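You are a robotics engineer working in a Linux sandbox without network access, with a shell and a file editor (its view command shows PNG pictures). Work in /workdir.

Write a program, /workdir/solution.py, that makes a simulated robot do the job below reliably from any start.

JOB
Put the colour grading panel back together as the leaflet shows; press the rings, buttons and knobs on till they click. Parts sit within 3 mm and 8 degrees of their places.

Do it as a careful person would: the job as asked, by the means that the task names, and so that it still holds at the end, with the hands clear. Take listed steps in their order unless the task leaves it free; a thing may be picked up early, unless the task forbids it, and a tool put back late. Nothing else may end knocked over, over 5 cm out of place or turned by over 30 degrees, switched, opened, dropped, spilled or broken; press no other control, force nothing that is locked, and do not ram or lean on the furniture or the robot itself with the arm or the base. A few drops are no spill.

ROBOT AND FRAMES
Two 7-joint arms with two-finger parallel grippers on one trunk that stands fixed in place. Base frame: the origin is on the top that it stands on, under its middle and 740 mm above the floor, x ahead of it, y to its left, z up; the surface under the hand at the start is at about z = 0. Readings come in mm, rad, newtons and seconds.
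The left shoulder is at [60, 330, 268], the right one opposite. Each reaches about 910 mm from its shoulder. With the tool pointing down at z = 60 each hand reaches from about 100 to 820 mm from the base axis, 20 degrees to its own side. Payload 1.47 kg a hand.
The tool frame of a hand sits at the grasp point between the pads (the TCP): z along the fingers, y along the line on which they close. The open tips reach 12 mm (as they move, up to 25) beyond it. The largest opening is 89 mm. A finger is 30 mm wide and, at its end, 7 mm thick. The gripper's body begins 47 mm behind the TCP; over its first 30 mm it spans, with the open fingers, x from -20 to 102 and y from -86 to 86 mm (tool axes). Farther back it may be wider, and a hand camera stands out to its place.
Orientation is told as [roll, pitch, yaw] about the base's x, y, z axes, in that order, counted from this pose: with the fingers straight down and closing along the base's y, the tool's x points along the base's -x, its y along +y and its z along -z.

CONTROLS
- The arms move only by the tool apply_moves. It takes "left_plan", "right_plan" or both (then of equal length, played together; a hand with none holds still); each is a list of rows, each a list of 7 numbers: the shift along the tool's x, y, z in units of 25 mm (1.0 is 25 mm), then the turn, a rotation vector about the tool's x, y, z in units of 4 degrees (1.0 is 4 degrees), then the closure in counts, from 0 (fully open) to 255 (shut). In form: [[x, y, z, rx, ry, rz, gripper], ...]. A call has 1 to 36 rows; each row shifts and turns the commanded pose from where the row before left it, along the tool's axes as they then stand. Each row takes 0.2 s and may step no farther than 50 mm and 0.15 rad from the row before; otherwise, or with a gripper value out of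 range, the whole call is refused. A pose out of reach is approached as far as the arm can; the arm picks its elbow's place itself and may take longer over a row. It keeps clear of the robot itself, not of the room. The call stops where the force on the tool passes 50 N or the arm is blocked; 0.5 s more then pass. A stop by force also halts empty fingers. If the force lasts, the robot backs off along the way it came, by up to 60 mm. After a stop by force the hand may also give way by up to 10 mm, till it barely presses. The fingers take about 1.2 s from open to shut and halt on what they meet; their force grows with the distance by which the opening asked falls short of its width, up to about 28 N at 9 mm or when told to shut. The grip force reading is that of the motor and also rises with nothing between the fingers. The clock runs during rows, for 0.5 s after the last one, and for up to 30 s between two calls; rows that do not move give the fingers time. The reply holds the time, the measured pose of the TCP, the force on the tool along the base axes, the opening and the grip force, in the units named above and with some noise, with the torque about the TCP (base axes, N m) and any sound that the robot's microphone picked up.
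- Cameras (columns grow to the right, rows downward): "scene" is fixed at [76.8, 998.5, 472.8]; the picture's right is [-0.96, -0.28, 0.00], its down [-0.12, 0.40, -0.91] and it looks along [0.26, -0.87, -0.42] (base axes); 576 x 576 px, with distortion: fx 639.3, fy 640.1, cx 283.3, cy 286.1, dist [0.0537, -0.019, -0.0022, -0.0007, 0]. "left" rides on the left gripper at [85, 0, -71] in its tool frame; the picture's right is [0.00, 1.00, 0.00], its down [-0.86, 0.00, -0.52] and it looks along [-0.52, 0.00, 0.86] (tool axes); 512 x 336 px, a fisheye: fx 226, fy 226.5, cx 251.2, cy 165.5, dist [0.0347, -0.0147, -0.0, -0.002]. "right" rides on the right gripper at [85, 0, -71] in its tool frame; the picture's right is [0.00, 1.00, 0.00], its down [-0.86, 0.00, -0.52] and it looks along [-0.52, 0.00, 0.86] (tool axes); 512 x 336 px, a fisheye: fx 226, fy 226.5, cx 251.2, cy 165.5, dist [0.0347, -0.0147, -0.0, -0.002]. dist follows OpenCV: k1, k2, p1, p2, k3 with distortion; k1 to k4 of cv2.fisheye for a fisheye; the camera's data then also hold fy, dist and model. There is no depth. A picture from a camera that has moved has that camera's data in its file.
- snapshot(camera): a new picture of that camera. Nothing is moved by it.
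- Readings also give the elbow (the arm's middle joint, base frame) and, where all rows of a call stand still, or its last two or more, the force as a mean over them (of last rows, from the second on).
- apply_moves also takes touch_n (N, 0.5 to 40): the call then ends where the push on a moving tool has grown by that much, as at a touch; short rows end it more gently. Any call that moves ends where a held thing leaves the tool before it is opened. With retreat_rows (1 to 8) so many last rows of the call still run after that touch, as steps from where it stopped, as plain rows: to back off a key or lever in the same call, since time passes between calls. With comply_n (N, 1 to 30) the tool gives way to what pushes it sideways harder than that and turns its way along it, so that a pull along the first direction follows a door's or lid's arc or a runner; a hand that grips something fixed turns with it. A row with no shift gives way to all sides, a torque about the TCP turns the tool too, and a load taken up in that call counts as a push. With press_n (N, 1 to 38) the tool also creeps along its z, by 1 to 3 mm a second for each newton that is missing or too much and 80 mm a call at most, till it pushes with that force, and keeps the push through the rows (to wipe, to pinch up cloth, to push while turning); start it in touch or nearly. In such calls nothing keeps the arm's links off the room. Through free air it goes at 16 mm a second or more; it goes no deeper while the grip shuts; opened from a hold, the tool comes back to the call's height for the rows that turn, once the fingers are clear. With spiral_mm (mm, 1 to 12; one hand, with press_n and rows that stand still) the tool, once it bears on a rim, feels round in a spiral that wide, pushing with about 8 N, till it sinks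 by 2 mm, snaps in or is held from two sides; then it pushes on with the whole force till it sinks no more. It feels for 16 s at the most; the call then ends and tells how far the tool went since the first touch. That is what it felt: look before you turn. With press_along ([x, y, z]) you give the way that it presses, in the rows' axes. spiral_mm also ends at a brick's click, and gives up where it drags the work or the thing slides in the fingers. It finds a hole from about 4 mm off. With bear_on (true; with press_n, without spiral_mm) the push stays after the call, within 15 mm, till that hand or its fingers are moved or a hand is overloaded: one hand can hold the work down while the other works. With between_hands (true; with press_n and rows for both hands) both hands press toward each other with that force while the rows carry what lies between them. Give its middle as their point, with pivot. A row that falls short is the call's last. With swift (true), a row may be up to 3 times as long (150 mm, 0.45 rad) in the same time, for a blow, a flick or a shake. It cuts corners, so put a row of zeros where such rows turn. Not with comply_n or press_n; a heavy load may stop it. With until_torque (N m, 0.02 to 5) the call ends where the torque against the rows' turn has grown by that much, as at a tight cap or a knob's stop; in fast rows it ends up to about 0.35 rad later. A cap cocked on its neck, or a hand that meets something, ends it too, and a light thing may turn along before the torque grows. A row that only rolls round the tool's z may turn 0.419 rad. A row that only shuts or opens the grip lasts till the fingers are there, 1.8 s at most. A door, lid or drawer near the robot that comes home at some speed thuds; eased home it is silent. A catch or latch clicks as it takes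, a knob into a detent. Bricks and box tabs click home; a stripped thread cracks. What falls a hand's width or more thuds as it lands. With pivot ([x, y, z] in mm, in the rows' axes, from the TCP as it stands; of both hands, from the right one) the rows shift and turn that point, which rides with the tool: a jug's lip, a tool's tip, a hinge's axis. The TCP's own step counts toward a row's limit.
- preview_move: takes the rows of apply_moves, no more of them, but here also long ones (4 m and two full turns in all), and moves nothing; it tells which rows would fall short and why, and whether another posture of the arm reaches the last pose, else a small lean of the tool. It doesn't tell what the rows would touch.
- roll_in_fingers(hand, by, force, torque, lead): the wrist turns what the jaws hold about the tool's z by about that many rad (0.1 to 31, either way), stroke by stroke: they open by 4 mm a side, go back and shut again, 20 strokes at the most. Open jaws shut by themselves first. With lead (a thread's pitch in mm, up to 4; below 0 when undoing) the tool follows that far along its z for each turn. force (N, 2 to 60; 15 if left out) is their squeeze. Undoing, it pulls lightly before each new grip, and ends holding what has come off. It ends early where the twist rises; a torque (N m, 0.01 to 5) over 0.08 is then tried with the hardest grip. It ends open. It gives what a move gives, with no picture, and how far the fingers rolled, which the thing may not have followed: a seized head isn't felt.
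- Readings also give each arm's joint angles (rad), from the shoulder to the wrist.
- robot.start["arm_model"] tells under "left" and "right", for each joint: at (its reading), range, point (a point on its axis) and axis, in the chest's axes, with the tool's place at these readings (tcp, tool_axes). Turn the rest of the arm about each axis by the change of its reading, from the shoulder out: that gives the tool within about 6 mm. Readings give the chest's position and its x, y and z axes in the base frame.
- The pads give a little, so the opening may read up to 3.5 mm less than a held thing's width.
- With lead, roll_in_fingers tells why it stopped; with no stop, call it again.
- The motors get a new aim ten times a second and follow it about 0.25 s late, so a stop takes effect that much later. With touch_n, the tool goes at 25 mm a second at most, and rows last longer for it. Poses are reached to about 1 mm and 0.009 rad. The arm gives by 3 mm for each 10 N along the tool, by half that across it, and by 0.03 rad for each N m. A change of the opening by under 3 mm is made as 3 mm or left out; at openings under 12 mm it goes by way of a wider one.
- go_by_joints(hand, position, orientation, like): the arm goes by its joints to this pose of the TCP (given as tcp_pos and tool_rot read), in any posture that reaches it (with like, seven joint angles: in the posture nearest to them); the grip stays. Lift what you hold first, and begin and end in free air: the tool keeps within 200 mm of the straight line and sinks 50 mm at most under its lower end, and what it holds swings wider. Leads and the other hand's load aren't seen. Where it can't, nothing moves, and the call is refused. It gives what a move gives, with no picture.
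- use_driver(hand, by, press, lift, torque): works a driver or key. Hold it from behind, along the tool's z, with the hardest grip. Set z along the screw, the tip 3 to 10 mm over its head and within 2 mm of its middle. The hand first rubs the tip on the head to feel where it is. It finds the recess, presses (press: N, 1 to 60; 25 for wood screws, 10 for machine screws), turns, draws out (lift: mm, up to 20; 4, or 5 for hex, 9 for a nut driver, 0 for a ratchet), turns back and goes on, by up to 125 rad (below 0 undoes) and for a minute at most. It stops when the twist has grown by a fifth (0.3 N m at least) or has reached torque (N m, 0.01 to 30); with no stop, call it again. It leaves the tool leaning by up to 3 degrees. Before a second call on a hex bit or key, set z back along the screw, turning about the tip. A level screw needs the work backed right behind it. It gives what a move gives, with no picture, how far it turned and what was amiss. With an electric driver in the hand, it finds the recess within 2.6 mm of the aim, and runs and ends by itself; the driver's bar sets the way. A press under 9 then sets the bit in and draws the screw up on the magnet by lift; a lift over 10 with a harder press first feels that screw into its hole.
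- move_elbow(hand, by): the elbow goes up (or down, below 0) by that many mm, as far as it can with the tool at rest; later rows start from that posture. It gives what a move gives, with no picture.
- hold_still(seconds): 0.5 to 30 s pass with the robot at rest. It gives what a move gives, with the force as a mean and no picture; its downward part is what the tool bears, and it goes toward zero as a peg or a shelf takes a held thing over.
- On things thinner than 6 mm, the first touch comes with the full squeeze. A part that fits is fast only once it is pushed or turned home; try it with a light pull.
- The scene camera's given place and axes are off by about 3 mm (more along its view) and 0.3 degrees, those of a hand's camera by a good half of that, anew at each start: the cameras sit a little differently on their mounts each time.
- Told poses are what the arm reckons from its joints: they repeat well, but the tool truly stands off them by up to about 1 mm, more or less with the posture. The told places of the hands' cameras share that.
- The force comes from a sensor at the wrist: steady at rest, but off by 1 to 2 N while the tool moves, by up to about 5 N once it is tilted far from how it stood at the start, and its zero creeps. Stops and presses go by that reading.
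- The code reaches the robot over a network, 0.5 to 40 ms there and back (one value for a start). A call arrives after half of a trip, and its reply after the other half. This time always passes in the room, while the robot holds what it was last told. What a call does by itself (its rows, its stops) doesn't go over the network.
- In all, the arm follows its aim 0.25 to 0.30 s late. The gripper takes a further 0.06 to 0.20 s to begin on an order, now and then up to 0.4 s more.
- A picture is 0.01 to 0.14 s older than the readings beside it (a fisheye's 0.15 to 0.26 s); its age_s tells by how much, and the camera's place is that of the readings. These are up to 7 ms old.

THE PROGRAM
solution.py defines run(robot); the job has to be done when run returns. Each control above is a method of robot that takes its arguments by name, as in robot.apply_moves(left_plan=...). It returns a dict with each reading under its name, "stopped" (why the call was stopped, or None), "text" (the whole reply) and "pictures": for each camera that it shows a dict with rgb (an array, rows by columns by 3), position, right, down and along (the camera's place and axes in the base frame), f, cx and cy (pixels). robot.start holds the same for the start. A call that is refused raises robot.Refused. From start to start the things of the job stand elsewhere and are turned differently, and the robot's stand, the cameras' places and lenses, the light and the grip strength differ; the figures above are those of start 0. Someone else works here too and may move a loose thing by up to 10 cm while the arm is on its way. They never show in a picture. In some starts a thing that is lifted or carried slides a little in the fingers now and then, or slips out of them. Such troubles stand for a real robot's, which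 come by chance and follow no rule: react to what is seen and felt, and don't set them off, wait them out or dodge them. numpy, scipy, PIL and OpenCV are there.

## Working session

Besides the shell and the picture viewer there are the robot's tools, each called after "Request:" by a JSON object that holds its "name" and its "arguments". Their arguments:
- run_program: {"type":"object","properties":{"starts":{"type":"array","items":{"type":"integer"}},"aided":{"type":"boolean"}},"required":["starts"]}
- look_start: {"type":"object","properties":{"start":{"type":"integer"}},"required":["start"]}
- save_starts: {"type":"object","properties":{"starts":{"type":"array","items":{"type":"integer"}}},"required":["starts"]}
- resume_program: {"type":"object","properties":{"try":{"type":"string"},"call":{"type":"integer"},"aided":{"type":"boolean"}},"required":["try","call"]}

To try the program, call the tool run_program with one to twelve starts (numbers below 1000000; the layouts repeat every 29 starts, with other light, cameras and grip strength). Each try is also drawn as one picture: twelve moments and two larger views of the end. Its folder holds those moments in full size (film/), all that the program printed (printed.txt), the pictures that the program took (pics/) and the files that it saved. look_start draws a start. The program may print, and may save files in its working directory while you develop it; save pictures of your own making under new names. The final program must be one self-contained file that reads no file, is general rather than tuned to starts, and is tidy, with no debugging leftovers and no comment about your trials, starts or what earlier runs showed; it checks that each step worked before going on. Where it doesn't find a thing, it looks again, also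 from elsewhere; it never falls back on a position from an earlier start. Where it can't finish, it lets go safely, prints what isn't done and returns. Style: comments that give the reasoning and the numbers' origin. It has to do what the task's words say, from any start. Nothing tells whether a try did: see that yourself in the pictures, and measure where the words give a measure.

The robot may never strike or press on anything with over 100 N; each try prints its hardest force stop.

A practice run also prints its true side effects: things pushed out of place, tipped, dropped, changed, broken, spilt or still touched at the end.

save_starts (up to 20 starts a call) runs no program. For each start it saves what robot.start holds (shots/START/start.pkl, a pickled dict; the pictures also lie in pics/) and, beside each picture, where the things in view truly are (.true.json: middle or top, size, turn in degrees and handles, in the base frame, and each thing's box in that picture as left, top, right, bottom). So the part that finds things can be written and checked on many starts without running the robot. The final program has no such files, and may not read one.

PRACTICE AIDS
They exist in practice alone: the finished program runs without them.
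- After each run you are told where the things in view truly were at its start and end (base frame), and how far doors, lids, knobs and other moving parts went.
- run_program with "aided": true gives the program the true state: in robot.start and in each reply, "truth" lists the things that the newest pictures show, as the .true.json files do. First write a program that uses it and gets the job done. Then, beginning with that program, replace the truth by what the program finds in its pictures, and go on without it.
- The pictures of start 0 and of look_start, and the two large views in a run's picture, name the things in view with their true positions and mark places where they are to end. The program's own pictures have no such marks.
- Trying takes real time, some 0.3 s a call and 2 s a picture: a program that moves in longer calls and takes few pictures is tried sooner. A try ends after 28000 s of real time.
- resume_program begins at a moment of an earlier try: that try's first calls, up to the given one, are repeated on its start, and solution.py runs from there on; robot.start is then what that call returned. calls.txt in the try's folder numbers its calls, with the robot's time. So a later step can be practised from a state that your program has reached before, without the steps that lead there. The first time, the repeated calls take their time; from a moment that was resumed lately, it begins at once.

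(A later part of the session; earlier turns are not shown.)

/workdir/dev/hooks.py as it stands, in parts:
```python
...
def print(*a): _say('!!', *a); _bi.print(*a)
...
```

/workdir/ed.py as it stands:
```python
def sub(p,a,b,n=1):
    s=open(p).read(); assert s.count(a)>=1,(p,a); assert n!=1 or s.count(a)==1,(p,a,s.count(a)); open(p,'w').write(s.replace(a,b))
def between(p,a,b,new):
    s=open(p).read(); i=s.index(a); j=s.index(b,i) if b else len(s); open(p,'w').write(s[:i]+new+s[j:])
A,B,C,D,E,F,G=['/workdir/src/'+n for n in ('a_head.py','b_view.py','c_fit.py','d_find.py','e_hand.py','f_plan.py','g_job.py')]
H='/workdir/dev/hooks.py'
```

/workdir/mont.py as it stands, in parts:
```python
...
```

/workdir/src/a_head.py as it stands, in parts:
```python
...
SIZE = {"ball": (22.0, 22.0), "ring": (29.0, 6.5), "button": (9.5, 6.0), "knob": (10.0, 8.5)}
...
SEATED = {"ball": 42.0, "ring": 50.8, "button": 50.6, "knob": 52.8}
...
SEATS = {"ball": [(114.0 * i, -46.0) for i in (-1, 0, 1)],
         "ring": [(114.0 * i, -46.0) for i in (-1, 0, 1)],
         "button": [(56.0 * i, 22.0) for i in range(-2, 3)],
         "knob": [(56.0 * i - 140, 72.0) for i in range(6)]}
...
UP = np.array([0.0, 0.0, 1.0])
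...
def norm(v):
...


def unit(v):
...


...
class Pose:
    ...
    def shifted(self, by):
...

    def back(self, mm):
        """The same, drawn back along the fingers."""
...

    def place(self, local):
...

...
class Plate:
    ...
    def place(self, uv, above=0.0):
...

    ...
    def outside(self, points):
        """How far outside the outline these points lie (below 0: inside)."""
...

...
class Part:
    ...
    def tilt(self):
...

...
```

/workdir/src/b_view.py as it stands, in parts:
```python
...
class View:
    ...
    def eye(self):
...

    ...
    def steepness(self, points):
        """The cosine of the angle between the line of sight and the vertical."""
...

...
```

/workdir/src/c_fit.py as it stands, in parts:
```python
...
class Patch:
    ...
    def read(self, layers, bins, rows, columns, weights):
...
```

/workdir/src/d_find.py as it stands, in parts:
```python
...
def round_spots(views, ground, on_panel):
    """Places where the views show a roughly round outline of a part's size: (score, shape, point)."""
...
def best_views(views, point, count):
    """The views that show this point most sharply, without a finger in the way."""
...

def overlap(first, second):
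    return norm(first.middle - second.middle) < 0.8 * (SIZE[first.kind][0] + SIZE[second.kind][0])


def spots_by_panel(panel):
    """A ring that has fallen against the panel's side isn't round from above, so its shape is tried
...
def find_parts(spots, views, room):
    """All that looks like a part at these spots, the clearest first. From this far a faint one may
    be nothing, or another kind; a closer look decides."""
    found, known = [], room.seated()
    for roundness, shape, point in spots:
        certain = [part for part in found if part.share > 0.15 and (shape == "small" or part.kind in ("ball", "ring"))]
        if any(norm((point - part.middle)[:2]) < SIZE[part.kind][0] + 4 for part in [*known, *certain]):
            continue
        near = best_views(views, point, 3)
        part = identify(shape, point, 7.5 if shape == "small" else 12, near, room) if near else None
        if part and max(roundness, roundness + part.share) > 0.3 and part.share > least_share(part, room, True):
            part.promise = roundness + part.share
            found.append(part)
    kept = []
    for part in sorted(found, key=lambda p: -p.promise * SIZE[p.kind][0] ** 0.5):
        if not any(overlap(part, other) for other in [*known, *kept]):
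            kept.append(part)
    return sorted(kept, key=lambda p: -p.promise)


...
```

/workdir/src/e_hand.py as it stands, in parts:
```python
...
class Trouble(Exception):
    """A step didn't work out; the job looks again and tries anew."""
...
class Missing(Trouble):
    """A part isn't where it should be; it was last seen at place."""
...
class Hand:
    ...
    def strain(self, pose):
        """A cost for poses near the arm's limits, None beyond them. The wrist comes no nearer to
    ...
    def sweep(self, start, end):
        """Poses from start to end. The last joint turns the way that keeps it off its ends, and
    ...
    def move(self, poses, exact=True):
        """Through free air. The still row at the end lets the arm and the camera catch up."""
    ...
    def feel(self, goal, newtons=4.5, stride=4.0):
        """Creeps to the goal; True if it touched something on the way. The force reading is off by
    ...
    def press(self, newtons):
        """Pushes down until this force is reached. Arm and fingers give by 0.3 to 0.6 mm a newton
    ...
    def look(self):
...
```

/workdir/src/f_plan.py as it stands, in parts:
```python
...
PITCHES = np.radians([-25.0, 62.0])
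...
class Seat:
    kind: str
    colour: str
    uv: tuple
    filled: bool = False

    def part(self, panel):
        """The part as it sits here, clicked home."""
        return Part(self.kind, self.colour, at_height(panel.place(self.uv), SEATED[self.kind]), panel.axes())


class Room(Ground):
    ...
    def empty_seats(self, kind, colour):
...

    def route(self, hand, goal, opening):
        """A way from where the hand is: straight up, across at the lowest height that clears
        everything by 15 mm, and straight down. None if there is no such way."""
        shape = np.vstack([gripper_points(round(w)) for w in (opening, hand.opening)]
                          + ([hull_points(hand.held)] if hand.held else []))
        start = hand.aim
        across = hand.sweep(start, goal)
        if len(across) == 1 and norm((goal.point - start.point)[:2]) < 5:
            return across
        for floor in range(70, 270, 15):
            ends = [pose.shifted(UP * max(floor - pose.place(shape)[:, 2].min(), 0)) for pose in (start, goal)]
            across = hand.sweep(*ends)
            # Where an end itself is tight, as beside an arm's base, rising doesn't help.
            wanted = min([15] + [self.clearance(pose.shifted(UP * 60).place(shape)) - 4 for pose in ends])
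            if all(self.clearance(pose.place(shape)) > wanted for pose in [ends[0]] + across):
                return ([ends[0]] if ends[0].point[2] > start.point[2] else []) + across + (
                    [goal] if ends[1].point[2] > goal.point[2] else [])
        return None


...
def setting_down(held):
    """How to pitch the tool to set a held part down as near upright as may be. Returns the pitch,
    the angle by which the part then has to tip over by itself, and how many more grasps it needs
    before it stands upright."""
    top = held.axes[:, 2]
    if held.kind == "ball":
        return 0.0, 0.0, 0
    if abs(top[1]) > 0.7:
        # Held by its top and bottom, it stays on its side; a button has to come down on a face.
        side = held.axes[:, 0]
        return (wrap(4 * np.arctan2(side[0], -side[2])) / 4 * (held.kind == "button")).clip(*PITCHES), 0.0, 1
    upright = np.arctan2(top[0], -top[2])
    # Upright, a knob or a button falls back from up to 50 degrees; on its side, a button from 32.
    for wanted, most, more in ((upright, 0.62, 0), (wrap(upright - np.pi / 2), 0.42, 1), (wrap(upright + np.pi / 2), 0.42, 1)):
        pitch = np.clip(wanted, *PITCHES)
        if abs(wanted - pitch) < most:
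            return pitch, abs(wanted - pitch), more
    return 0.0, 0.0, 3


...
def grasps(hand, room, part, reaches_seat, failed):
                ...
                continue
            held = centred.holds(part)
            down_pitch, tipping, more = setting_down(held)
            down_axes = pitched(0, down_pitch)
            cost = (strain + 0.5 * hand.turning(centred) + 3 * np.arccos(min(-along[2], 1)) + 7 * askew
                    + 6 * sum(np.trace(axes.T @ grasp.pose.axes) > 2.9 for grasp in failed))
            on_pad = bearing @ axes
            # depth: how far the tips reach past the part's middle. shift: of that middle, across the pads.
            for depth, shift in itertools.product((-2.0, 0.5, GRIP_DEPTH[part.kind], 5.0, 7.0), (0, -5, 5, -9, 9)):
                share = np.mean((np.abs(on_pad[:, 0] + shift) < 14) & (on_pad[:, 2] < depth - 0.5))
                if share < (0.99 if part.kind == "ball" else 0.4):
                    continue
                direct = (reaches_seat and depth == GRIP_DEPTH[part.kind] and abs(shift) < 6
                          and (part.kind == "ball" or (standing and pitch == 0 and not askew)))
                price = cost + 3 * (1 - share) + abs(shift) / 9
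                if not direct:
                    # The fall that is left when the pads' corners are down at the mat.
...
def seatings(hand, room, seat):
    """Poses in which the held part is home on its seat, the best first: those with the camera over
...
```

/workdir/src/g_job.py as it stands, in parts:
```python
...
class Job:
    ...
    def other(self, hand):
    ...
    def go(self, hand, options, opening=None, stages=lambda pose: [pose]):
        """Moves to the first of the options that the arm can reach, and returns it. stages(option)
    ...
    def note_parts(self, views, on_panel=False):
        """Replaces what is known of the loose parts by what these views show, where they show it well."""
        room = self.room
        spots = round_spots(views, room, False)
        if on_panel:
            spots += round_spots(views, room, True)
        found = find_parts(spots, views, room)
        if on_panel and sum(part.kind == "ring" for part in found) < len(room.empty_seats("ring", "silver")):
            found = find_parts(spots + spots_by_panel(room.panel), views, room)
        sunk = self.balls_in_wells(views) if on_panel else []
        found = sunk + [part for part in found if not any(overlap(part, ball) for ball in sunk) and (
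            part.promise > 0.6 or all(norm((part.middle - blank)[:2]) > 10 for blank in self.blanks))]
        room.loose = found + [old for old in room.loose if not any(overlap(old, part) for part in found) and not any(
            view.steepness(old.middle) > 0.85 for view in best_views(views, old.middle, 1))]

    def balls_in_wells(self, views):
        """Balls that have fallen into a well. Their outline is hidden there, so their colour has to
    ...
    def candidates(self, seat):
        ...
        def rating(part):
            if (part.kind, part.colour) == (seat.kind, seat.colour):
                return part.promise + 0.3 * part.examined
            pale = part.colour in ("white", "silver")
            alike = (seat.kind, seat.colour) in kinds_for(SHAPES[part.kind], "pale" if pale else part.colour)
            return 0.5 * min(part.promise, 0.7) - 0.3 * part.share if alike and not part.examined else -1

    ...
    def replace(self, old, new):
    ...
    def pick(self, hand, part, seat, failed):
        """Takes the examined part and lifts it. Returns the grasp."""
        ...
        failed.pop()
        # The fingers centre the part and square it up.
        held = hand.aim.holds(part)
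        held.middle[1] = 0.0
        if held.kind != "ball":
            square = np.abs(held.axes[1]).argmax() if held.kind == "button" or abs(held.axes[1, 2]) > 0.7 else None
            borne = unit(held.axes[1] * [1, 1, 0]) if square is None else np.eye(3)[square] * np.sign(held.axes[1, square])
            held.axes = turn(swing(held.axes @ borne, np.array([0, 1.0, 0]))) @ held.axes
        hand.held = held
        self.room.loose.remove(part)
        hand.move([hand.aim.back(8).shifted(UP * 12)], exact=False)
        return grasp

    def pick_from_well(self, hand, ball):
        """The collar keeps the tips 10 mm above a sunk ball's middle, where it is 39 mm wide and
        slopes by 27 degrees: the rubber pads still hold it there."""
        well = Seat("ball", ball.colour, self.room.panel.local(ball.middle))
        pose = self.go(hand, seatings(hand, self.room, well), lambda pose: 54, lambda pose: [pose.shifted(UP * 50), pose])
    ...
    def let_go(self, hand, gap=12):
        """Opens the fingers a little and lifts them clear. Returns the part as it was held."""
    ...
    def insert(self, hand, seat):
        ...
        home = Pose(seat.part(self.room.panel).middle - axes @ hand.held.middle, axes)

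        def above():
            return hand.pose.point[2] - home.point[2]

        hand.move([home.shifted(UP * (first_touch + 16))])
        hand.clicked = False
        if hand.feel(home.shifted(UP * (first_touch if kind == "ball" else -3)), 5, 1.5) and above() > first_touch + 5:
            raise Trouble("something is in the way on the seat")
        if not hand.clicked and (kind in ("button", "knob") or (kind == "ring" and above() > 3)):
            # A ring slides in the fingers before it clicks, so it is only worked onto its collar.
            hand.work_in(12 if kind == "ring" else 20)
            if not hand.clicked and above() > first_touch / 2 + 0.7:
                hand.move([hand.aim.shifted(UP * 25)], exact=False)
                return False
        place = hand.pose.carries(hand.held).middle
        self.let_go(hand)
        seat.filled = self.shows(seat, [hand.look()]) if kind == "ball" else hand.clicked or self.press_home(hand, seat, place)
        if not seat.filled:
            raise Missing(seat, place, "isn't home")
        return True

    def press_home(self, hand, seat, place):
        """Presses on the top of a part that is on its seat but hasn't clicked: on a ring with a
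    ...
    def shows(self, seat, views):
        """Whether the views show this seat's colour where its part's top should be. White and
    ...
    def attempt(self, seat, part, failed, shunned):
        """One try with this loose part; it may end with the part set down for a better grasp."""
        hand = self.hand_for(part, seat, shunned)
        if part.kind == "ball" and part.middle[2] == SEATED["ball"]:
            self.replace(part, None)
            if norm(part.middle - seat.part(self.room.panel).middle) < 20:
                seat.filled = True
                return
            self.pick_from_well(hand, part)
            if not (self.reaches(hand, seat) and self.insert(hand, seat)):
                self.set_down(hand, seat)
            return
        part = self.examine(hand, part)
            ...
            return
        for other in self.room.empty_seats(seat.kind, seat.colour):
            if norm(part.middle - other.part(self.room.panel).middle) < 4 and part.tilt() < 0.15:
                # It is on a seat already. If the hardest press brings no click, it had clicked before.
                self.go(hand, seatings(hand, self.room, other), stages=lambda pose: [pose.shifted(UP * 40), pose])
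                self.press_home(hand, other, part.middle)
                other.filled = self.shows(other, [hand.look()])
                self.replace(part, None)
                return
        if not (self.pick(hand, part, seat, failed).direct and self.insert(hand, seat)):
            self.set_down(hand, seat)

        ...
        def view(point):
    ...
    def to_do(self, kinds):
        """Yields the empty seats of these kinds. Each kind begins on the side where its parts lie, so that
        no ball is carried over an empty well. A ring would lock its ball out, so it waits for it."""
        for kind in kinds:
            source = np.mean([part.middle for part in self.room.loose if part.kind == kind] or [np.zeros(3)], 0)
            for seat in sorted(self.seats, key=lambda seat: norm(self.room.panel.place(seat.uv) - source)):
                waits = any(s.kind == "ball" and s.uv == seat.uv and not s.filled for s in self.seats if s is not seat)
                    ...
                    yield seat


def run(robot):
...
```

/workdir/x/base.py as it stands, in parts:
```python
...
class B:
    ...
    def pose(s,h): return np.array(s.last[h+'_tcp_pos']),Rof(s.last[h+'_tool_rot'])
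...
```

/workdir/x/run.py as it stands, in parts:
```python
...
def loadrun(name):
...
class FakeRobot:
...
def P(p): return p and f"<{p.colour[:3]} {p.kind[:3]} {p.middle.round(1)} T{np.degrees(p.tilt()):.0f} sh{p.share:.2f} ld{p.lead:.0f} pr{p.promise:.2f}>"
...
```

View /workdir/v/a.png

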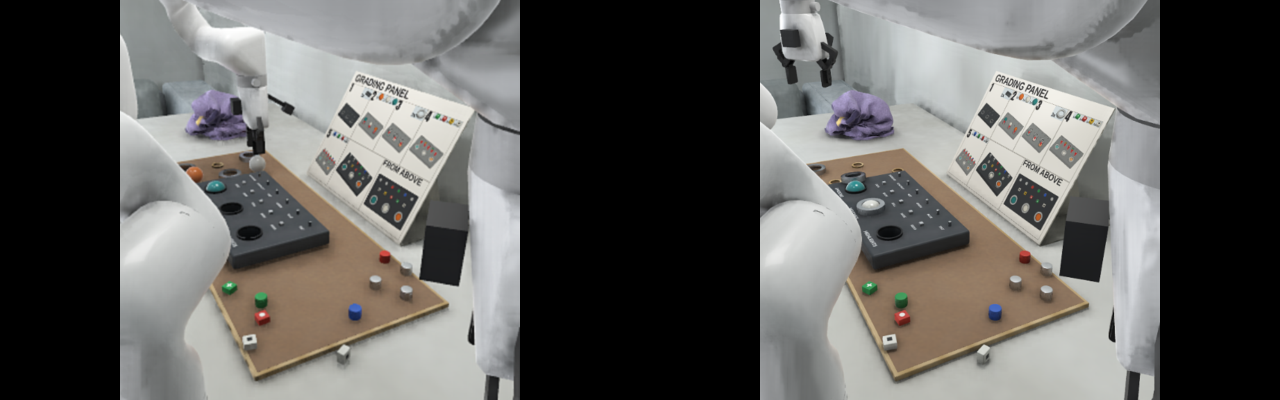

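```bash
cd /workdir && python3 - <<'E'
exec(open('ed.py').read())
# rings round balls
sub(D,'''def overlap(first, second):
    return norm(''','''def overlap(first, second):
    """Whether two parts would take up the same room. A ring has room for a ball in its well."""
    if {first.kind, second.kind} == {"ball", "ring"} and SEATED["ball"] in (first.middle[2], second.middle[2]):
        return False
    return norm(''')
sub(D,'''        if any(norm((point - part.middle)[:2]) < SIZE[part.kind][0] + 4 for part in [*known, *certain]):
''','''        certain += [part for part in known if (shape, part.kind) != ("ring", "ball")]
        if any(norm((point - part.middle)[:2]) < SIZE[part.kind][0] + 4 for part in certain):
''')
sub(G,'''        room.loose = found + [old for old in room.loose if not any(overlap(old, part) for part in found) and not any(
            view.steepness(old.middle) > 0.85 for view in best_views(views, old.middle, 1))]
''','''        kept = [old for old in room.loose
                if not any(view.steepness(old.middle) > 0.85 for view in best_views(views, old.middle, 1))
                and not any(overlap(old, part) and part.promise > min(old.promise, 0.6) for part in found)]
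        room.loose = kept + [part for part in found if not any(overlap(old, part) for old in kept)]
''')
sub(G,'''                return part.promise + 0.3 * part.examined
''','''                # One that has dropped onto the panel is in the way of the others.
                in_the_way = part.promise > 0.6 and self.room.panel.outside(part.middle) < 0
                return part.promise + 0.3 * part.examined + in_the_way
''')
sub(G,'''            raise Trouble("something is in the way on the seat")
''','''            raise Missing(seat, home.point, "meets something on its seat")
''')
between(G,'''        for other in self.room.empty_seats(seat.kind, seat.colour):
            if norm(part.middle''','''        if not (self.pick(''','''        for other in self.room.empty_seats(seat.kind, seat.colour):
            if norm(part.middle - other.part(self.room.panel).middle) < 4 and part.tilt() < 0.15:
                # It is on a seat already, and may only need the press.
                self.go(hand, seatings(hand, self.room, other), stages=lambda pose: [pose.shifted(UP * 40), pose])
                other.filled = other.clicked = self.press_home(hand, other, part.middle) or other.clicked
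                if other.filled:
                    self.replace(part, None)
                    return
''')
sub(G,'''        seat.filled = self.shows(seat, [hand.look()]) if kind == "ball" else hand.clicked or self.press_home(hand, seat, place)
''','''        seat.clicked = kind != "ball" and (hand.clicked or self.press_home(hand, seat, place))
        seat.filled = self.shows(seat, [hand.look()]) if kind == "ball" else seat.clicked
''')
sub(F,'''    filled: bool = False
''','''    filled: bool = False
    clicked: bool = False      # its part was heard to click home
''')
# ring flip
sub(F,'''    upright = np.arctan2(top[0], -top[2])
''','''    upright = np.arctan2(top[0], -top[2])
    if held.kind == "ring":
        # Tilted, it holds the tool high enough to pitch far both ways; it falls back from up to 77 degrees.
        pitch = np.clip(upright, -PITCHES[1], PITCHES[1])
        return (pitch, abs(upright - pitch), 0) if abs(upright - pitch) < 1.1 else (0.0, 0.0, 3)
''')
sub(F,"(0, -5, 5, -9, 9)):","(0, -5, 5, -9, 9, -11.5, 11.5)):")
sub(F,'''            across = hand.sweep(*ends)
''','''            across = hand.sweep(*ends)
            if hand.held and hand.held.kind == "ball":
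                across = self.round_the_bumps(hand, across)
''')
sub(F,'''    def route(self, hand, goal, opening):''','''    def round_the_bumps(self, hand, poses):
        """This way, bent sideways. A ball that slips out over a flat top stays near; one that falls on
        another ball or on a collar is shot off, perhaps off the table."""
        bumps = np.array([part.middle for part in self.loose if part.kind == "ball"]
                         + list(self.panel.place(SEATS["ball"])))[:, :2]
        aside = unit(np.cross(UP, poses[-1].point - poses[0].point))
        bow = np.sin(np.pi * np.arange(1, len(poses) + 1) / len(poses))

        def bent(mm):
            return [pose.shifted(aside * mm * share) for pose, share in zip(poses, bow)]

        def risk(mm):
            if mm and any(hand.strain(pose) is None or hand.strain(pose) > 4 for pose in bent(mm)):
                return np.inf
            return abs(mm) / 400 + sum(np.exp(-(norm(bumps - pose.point[:2]) / 45) ** 4).sum() for pose in bent(mm))

        return bent(min(range(-100, 101, 20), key=risk))

    def route(self, hand, goal, opening):''')
sub(G,'''        """Yields the empty seats of these kinds. Each kind begins on the side where its parts lie, so that
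        no ball is carried over an empty well. A ring would lock its ball out, so it waits for it."""''','''        """Yields the empty seats of these kinds. Each kind begins at the end far from where its parts lie,
        so that nothing is carried over a part. A ring would lock its ball out, so it waits for it."""''')
sub(G,"key=lambda seat: norm(self.room.panel.place(seat.uv) - source)):","key=lambda seat: -norm(self.room.panel.place(seat.uv) - source)):")
E
grep -n "source" src/g_job.py; grep -n "def legible" -A12 src/f_plan.py | head -5
```

```text
556:            source = np.mean([part.middle for part in self.room.loose if part.kind == kind] or [np.zeros(3)], 0)
557:            for seat in sorted(self.seats, key=lambda seat: -norm(self.room.panel.place(seat.uv) - source)):
39:    def legible(self, pose):
40-        """How many labels the hand's camera sees from this pose: those between the fingers and the
41-        picture's top edge that no seated part hides."""
42-        outline = box_points([-1, -1], [1, 1], (0.4, 2)) * (LABELS[:, None, 2:] + 2.5)
43-        points = self.panel.place(LABELS[:, None, :2] + outline)
```

```bash
cd /workdir && cat > x/t33.py <<'E'
exec(open('/workdir/x/run.py').read())
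# rings found on the panel, against truth
for s in map(int,sys.argv[1:]):
    V,room=loadrun(f'017_start{s}')
    for seat in room.seats: seat.filled = seat.kind=='ball'
    n=0
    for v in V:
        T=v.d['truth'] or []
        balls=[t for t in T if 'trackball' in t['name'] and 'ring' not in t['name'] and abs(t['centre'][2]-42)<2]
        if len(balls)<3 or v.held or room.panel.outside(v.eye)>0 or v.eye[2]<190: continue
        n+=1
        if n>6: break
        rings=[np.array(t['centre']) for t in T if 'ring' in t['name'] and room.panel.outside(np.array(t['centre']))<0]
        sp=[x for x in round_spots([v],room,True) if x[1]=='ring']
        f=find_parts(sp,[v],room)
        print(s,v.call,'true',[r.tolist() for r in rings],'found',[P(p)+('' if any(norm(p.middle-r)<6 for r in rings) else ' FALSE') for p in f])
E
timeout 560 python3 x/t33.py 16 23 1 12 19 | sed 's/\.0//g; s/  */ /g; s/sil rin //g' | cut -c1-260
```

```text
16 151 true [] found []
16 154 true [] found []
16 174 true [[245, 216, 54]] found []
16 177 true [[245, 216, 54]] found []
16 186 true [[245, 216, 54]] found []
16 384 true [[244, 215, 52]] found []
23 159 true [] found []
23 162 true [] found []
23 220 true [[291, 53, 53], [294, 115, 51]] found []
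23 223 true [[291, 53, 53], [294, 115, 51]] found ['<[293.1 51.8 56. ] T6 sh0.38 ld9 pr1.21>']
23 452 true [[294, -115, 51], [294, 115, 51]] found []
23 455 true [[294, -115, 51], [294, 115, 51]] found []
1 155 true [] found []
1 158 true [] found []
1 177 true [[288, 170, 51]] found ['<[287.6 170.2 50.8] T0 sh0.44 ld124 pr1.33>']
1 241 true [[294, 115, 51], [346, 102, 57]] found ['<[345.1 101.2 58.1] T14 sh0.37 ld46 pr19>']
1 250 true [[294, 115, 51], [346, 102, 57]] found ['<[346.3 101.8 58.5] T15 sh0.38 ld65 pr0.88>']
1 389 true [[294, 115, 51], [294, 0, 51]] found []
12 132 true [] found []
12 135 true [] found []
12 151 true [] found []
12 154 true [] found []
12 163 true [] found []
12 258 true [[301, 199, 51], [307, 84, 51], [356, 109, 58]] found ['<[357.5 107.8 58.1] T15 sh0.38 ld44 pr0.99>']
19 175 true [] found []
19 178 true [] found []
19 233 true [[336, -7, 51]] found []
19 312 true [[450, 1, 51], [335, -7, 51], [221, -15, 51]] found []
19 315 true [[450, 1, 51], [335, -7, 51], [221, -15, 51]] found []
19 318 true [[450, 1, 51], [335, -7, 51], [221, -15, 51]] found []
```

```bash
cd /workdir && python3 - <<'E'
exec(open('ed.py').read())
sub(G,'''            spots += round_spots(views, room, True)
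''','''            # Round a ball, a ring shows by its brightness better than by its outline.
            spots += [(0.5, "ring", seat.part(room.panel).middle) for seat in room.empty_seats("ring", "silver")
                      if self.shows(seat, views)] + round_spots(views, room, True)
''')
sub(G,'''        hand.held = held
        self.room.loose.remove(part)
        hand.move([hand.aim.back(8).shifted(UP * 12)], exact=False)
''','''        hand.held = held
        self.room.loose.remove(part)
        lifted = hand.aim.back(8).shifted(UP * 12)
        if self.room.panel.outside(part.middle) > 0:
            hand.move([lifted], exact=False)
        elif hand.feel(lifted, 6, 2):
            self.room.loose.append(self.let_go(hand))
            raise Trouble(f"the {part.colour} {part.kind} is fast on the panel")
''')
E
cat > x/t33.py <<'E'
exec(open('/workdir/x/run.py').read())
for s in map(int,sys.argv[1:]):
    V,room=loadrun(f'017_start{s}')
    job=Job(FakeRobot()); job.room=room; job.seats=room.seats
    for seat in room.seats: seat.filled = seat.kind=='ball'
    n=0
    for v in V:
        T=v.d['truth'] or []
        balls=[t for t in T if 'trackball' in t['name'] and 'ring' not in t['name'] and abs(t['centre'][2]-42)<2]
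        if len(balls)<3 or v.held or room.panel.outside(v.eye)>0 or v.eye[2]<190: continue
        n+=1
        if n>5: break
        rings=[np.array(t['centre']) for t in T if 'ring' in t['name'] and room.panel.outside(np.array(t['centre']))<0]
        sp=[(0.5, "ring", seat.part(room.panel).middle) for seat in room.empty_seats("ring", "silver") if job.shows(seat, [v])]
        f=find_parts(sp,[v],room)
        print(s,v.call,'true',[r.tolist() for r in rings],len(sp),'found',[P(p)+('' if any(norm(p.middle-r)<6 for r in rings) else ' FALSE') for p in f])
E
timeout 560 python3 x/t33.py 16 23 1 19 | sed 's/\.0\b//g; s/  */ /g; s/sil rin //g' | cut -c1-260
cat > x/t34.py <<'E'
exec(open('/workdir/x/run.py').read())
import collections
st=collections.Counter()
for s in (1,3,4,9,10,12,16,19,22,23):
    V,room=loadrun(f'017_start{s}')
    job=Job(FakeRobot()); job.room=room; job.seats=room.seats
    for v in V[:60]:
        T=v.d['truth'] or []
        if v.held or v.eye[2]<190 or v.call<46: continue
        if any('ring' in t['name'] and t['centre'][2]>40 for t in T): break
        for b in job.balls_in_wells([v]):
            ok=any(b.colour+' trackball' in t['name'] and norm(np.array(t['centre'])-b.middle)<5 for t in T); st[ok]+=1
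            if not ok: print(s,v.call,P(b),[(t['name'][:3],t['centre']) for t in T if 'ball' in t['name'] and 'ring' not in t['name']])
print(st)
E
python3 x/t34.py
```

```text
16 151 true [] 0 found []
16 154 true [] 0 found []
16 174 true [[245, 216, 54]] 1 found ['<[244.1 216.1 54.9] T8 sh0.47 ld73 pr0.97>']
16 177 true [[245, 216, 54]] 1 found ['<[245.7 216.8 55.6] T4 sh0.30 ld58 pr0.80>']
16 186 true [[245, 216, 54]] 1 found ['<[243.9 217.6 50.8] T0 sh0.44 ld5 pr0.94>']
23 159 true [] 0 found []
23 162 true [] 0 found []
23 220 true [[291, 53, 53], [294, 115, 51]] 0 found []
23 223 true [[291, 53, 53], [294, 115, 51]] 1 found ['<[294.7 114.3 50.8] T0 sh0.28 ld3 pr0.78>']
23 452 true [[294, -115, 51], [294, 115, 51]] 2 found ['<[295.1 114.9 50.8] T0 sh0.36 ld79 pr0.86>', '<[ 294.6 -116. 50.8] T0 sh0.27 ld3 pr0.77>']
1 155 true [] 0 found []
1 158 true [] 0 found []
1 177 true [[288, 170, 51]] 0 found []
1 241 true [[294, 115, 51], [346, 102, 57]] 1 found ['<[293.4 114.1 50.8] T0 sh0.26 ld12 pr0.76>']
1 250 true [[294, 115, 51], [346, 102, 57]] 1 found ['<[294.4 114.6 50.8] T0 sh0.26 ld7 pr0.76>']
19 175 true [] 0 found []
19 178 true [] 0 found []
19 233 true [[336, -7, 51]] 1 found ['<[337.6 -5.5 50.8] T0 sh0.39 ld20 pr0.89>']
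19 312 true [[450, 1, 51], [335, -7, 51], [221, -15, 51]] 2 found ['<[450.7 1.9 52.2] T0 sh0.37 ld49 pr0.87>', '<[336.8 -6.3 50.8] T0 sh0.35 ld27 pr0.85>']
19 315 true [[450, 1, 51], [335, -7, 51], [221, -15, 51]] 3 found ['<[222.3 -15.5 52.4] T0 sh0.40 ld84 pr0.90>', '<[336.2 -6. 50.8] T0 sh0.33 ld19 pr0.83>', '<[450.5 3.1 50.8] T0 sh0.24 ld5 pr0.74>']
Counter({True: 116})
```

```bash
cd /workdir && ls && wc -l src/*.py && cat build.sh && cat dev/hooks.py && cat ed.py && ls dev runs | head -100
```

```text
__pycache__
build.sh
dev
ed.py
lg.sh
mont.py
pics
runs
shots
solution.py
src
start0
tr.py
v
x
   260 src/a_head.py
   366 src/b_view.py
   319 src/c_fit.py
   206 src/d_find.py
   196 src/e_hand.py
   293 src/f_plan.py
   580 src/g_job.py
  2220 total
#!/bin/bash
cd /workdir; cat src/[a-z]_*.py > solution.py
if [ "$1" = dev ]; then cat dev/hooks.py >> solution.py; shift; for f in "$@"; do cat $f >> solution.py; done; fi
python3 -m py_compile solution.py && wc -l solution.py


# ======================= dev hooks
import pickle as _pk, time as _tm, traceback as _tb
_LOG = []
_CLK = [0.0, 0]
def _f(v):
    if isinstance(v, Part): return f"<{v.colour} {v.kind} {v.middle.round(1)} T{np.degrees(v.tilt()):.0f} sh{v.share:.2f} ld{v.lead:.0f} pr{v.promise:.2f}>"
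    if isinstance(v, Pose):
        y, l = yaw_and_lean(v.axes); return f"<{v.point.round(1)} y{np.degrees(y):.0f} l{np.degrees(norm(l)):.0f}>"
    if isinstance(v, Grasp): return f"<grasp {_f(v.pose)} w{v.width} o{v.opening} d{v.direct}>"
    if isinstance(v, Seat): return f"<seat {v.colour} {v.kind} {v.uv[0]:.0f}>"
    if isinstance(v, Hand): return v.name
    if isinstance(v, np.ndarray): return str(v.round(1))
    if isinstance(v, (bool, np.bool_, int, float, str)) or v is None: return str(v)
    return '.'
import builtins as _bi
_OUT = open('log.txt', 'w', buffering=1)
def _say(*a): _bi.print(f"[{_CLK[0]:6.1f} #{_CLK[1]}]", *a, file=_OUT)
def print(*a): _say('!!', *a); _bi.print(*a)
def _wrap(owner, name):
    fn = getattr(owner, name) if owner else globals()[name]
    def w(*a, **k):
        t = _tm.process_time()
        r = fn(*a, **k)
        _say(name, *[x for x in map(_f, a) if x != '.'], '->', _f(r), *([np.round(a[1].joints, 1).tolist()] if name == 'go' else [np.round(a[0].joints, 1).tolist()] if name == 'unwind' else []), f'({_tm.process_time()-t:.1f}s)')
        return r
    if owner: setattr(owner, name, w)
    else: globals()[name] = w
for _n in ('examine', 'pick', 'set_down', 'insert', 'press_home', 'shows', 'go', 'hunt', 'recover', 'find_panel_again', 'put_aside'): _wrap(Job, _n)
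_wrap(Hand, 'unwind')
_TR = [None]
def _true(point):
    T = [t for t in (_TR[0] or []) if 'grading' not in t['name']]
    return min(T, key=lambda t: norm(np.array(t['centre']) - point)) if T else None
_fh0 = fit_held
def fit_held(held, view):
    r = _fh0(held, view); t = _true(Pose(view.tcp, view.tool).place(held.middle))
    _say('held', held.kind, held.middle.round(1), 'seen', r and ((r.middle - held.middle).round(1), 'perp %.1f' % norm(np.cross(r.middle - held.middle, unit(held.middle - CAMERA))), 'T%.0f' % np.degrees(np.pi - r.tilt())), *(('TRUE', ((np.array(t['centre']) - view.tcp) @ view.tool - held.middle).round(1), 'T%s' % t['tilt']) if t else ()))
    return r
_ex0 = Job.examine
def _ex(self, hand, part):
    r = _ex0(self, hand, part); t = _true((r or part).middle)
    if t and (not r or norm(r.middle - t['centre']) > 2.6 or abs(np.degrees(r.tilt()) - t['tilt']) > 8 and r.kind != 'ball' or r.kind not in t['name']): _say('  TRUE', t['name'], t['centre'], 'T', t['tilt'])
    return r
Job.examine = _ex
_np0 = Job.note_parts
def _np(self, *a, **k):
    _np0(self, *a, **k); _say('loose:', *map(_f, self.room.loose))
Job.note_parts = _np
_sp0 = Job.sight_panel
def _sp(self, hand, view):
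    old = self.room.panel; r = _sp0(self, hand, view); p = self.room.panel
    _say('sight', r, p.middle.round(2), round(np.degrees(p.yaw), 2), 'd', (p.middle - old.middle).round(2), 'labels', len(read_labels(view, p, 1.5, self.room.seated())))
    return r
Job.sight_panel = _sp
_sv0 = Job.survey
def _sv(self):
    _sv0(self); r = self.room
    _say('mat', r.mat.middle.round(1), 'panel', r.panel.middle.round(1), round(np.degrees(r.panel.yaw), 1), 'leaf', r.leaflet.foot.round(), 'stands', np.round(r.stands).tolist(), [s.colour[0] for s in self.seats])
    _LOG.append(dict(room=((r.mat.middle, r.mat.yaw), (r.panel.middle, r.panel.yaw), (r.leaflet.foot, r.leaflet.yaw)), cams={h.name: (h.camera.mount, h.camera.gains) for h in self.hands}))
Job.survey = _sv
_look0 = Hand.look
def _look(self):
    rep = self.robot.snapshot(camera=self.name); pic = rep["pictures"][self.name]; _TR[0] = rep.get('truth')
    d = dict(pic); d['truth'] = _TR[0]; d['rgb'] = np.array(d['rgb']); d.update(hand=self.name, tcp=self.pose.point, R=self.pose.axes, width=self.opening, tag='run', call=_CLK[1], held=self.held and (self.held.kind, self.held.colour, self.held.middle, self.held.axes))
    _LOG.append(d)
    return View(pic, self.pose.point, self.pose.axes, self.opening, self.camera)
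Hand.look = _look
class _Robot:
    def __init__(s, r): s.r = r; s.start = r.start; s.Refused = r.Refused; s.prev = 0
    def __getattr__(s, n):
        fn = getattr(s.r, n)
        def w(**k):
            _CLK[1] += 1
            r = fn(**k); _CLK[0] = r.get('clock', _CLK[0])
            if n == 'preview_move' and 'short' in r['text']: _say('  preview', r['text'][:150])
            if n == 'apply_moves':
                h = 'left' if 'left_plan' in k else 'right'; o = {a: b for a, b in k.items() if 'plan' not in a}
                ex = [l for l in r['text'].split('\n') if any(w in l for w in ('heard', 'short', 'went since'))]
                if o or r['stopped'] or ex: _say('  call', h, o, r[h + '_tcp_pos'], 'F', r[h + '_ft_force'], 'w', r[h + '_grip_width'], str(r['stopped'])[:110], *[e[:150] for e in ex])
            return r
        return w
_run0 = run
def run(robot):
    t = _tm.time()
    try: (globals().get('experiment') or _run0)(_Robot(robot))
    except Exception: print(_tb.format_exc())
    _pk.dump(_LOG, open('log.pkl', 'wb'))
    print('clock %.0f calls %d pics %d real %.0f cpu %.0f' % (_CLK[0], _CLK[1], len(_LOG), _tm.time() - t, _tm.process_time()))
def sub(p,a,b,n=1):
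    s=open(p).read(); assert s.count(a)>=1,(p,a); assert n!=1 or s.count(a)==1,(p,a,s.count(a)); open(p,'w').write(s.replace(a,b))
def between(p,a,b,new):
    s=open(p).read(); i=s.index(a); j=s.index(b,i) if b else len(s); open(p,'w').write(s[:i]+new+s[j:])
A,B,C,D,E,F,G=['/workdir/src/'+n for n in ('a_head.py','b_view.py','c_fit.py','d_find.py','e_hand.py','f_plan.py','g_job.py')]
H='/workdir/dev/hooks.py'
dev:
br.py
hooks.py
slip.py
x1.py
x2.py
x3.py

runs:
003_start0
004_start0
005_start0
006_start0
007_start15
007_start26
007_start7
007_start8
008_start0
008_start11
008_start17
008_start18
008_start19
008_start2
008_start23
008_start3
008_start4
008_start5
008_start6
008_start9
009_start0
010_start1
010_start5
011_start0
011_start15
011_start18
011_start2
011_start26
011_start4
011_start7
011_start8
012_start26
013_start0
013_start18
013_start19
013_start2
013_start26
013_start3
013_start7
013_start8
014_start0
015_start10
015_start11
015_start13
015_start14
015_start17
015_start18
015_start19
015_start20
015_start21
015_start6
015_start7
015_start9
016_start17
017_start1
017_start10
017_start12
017_start15
017_start16
017_start19
017_start22
017_start23
017_start3
017_start4
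017_start5
017_start9
```

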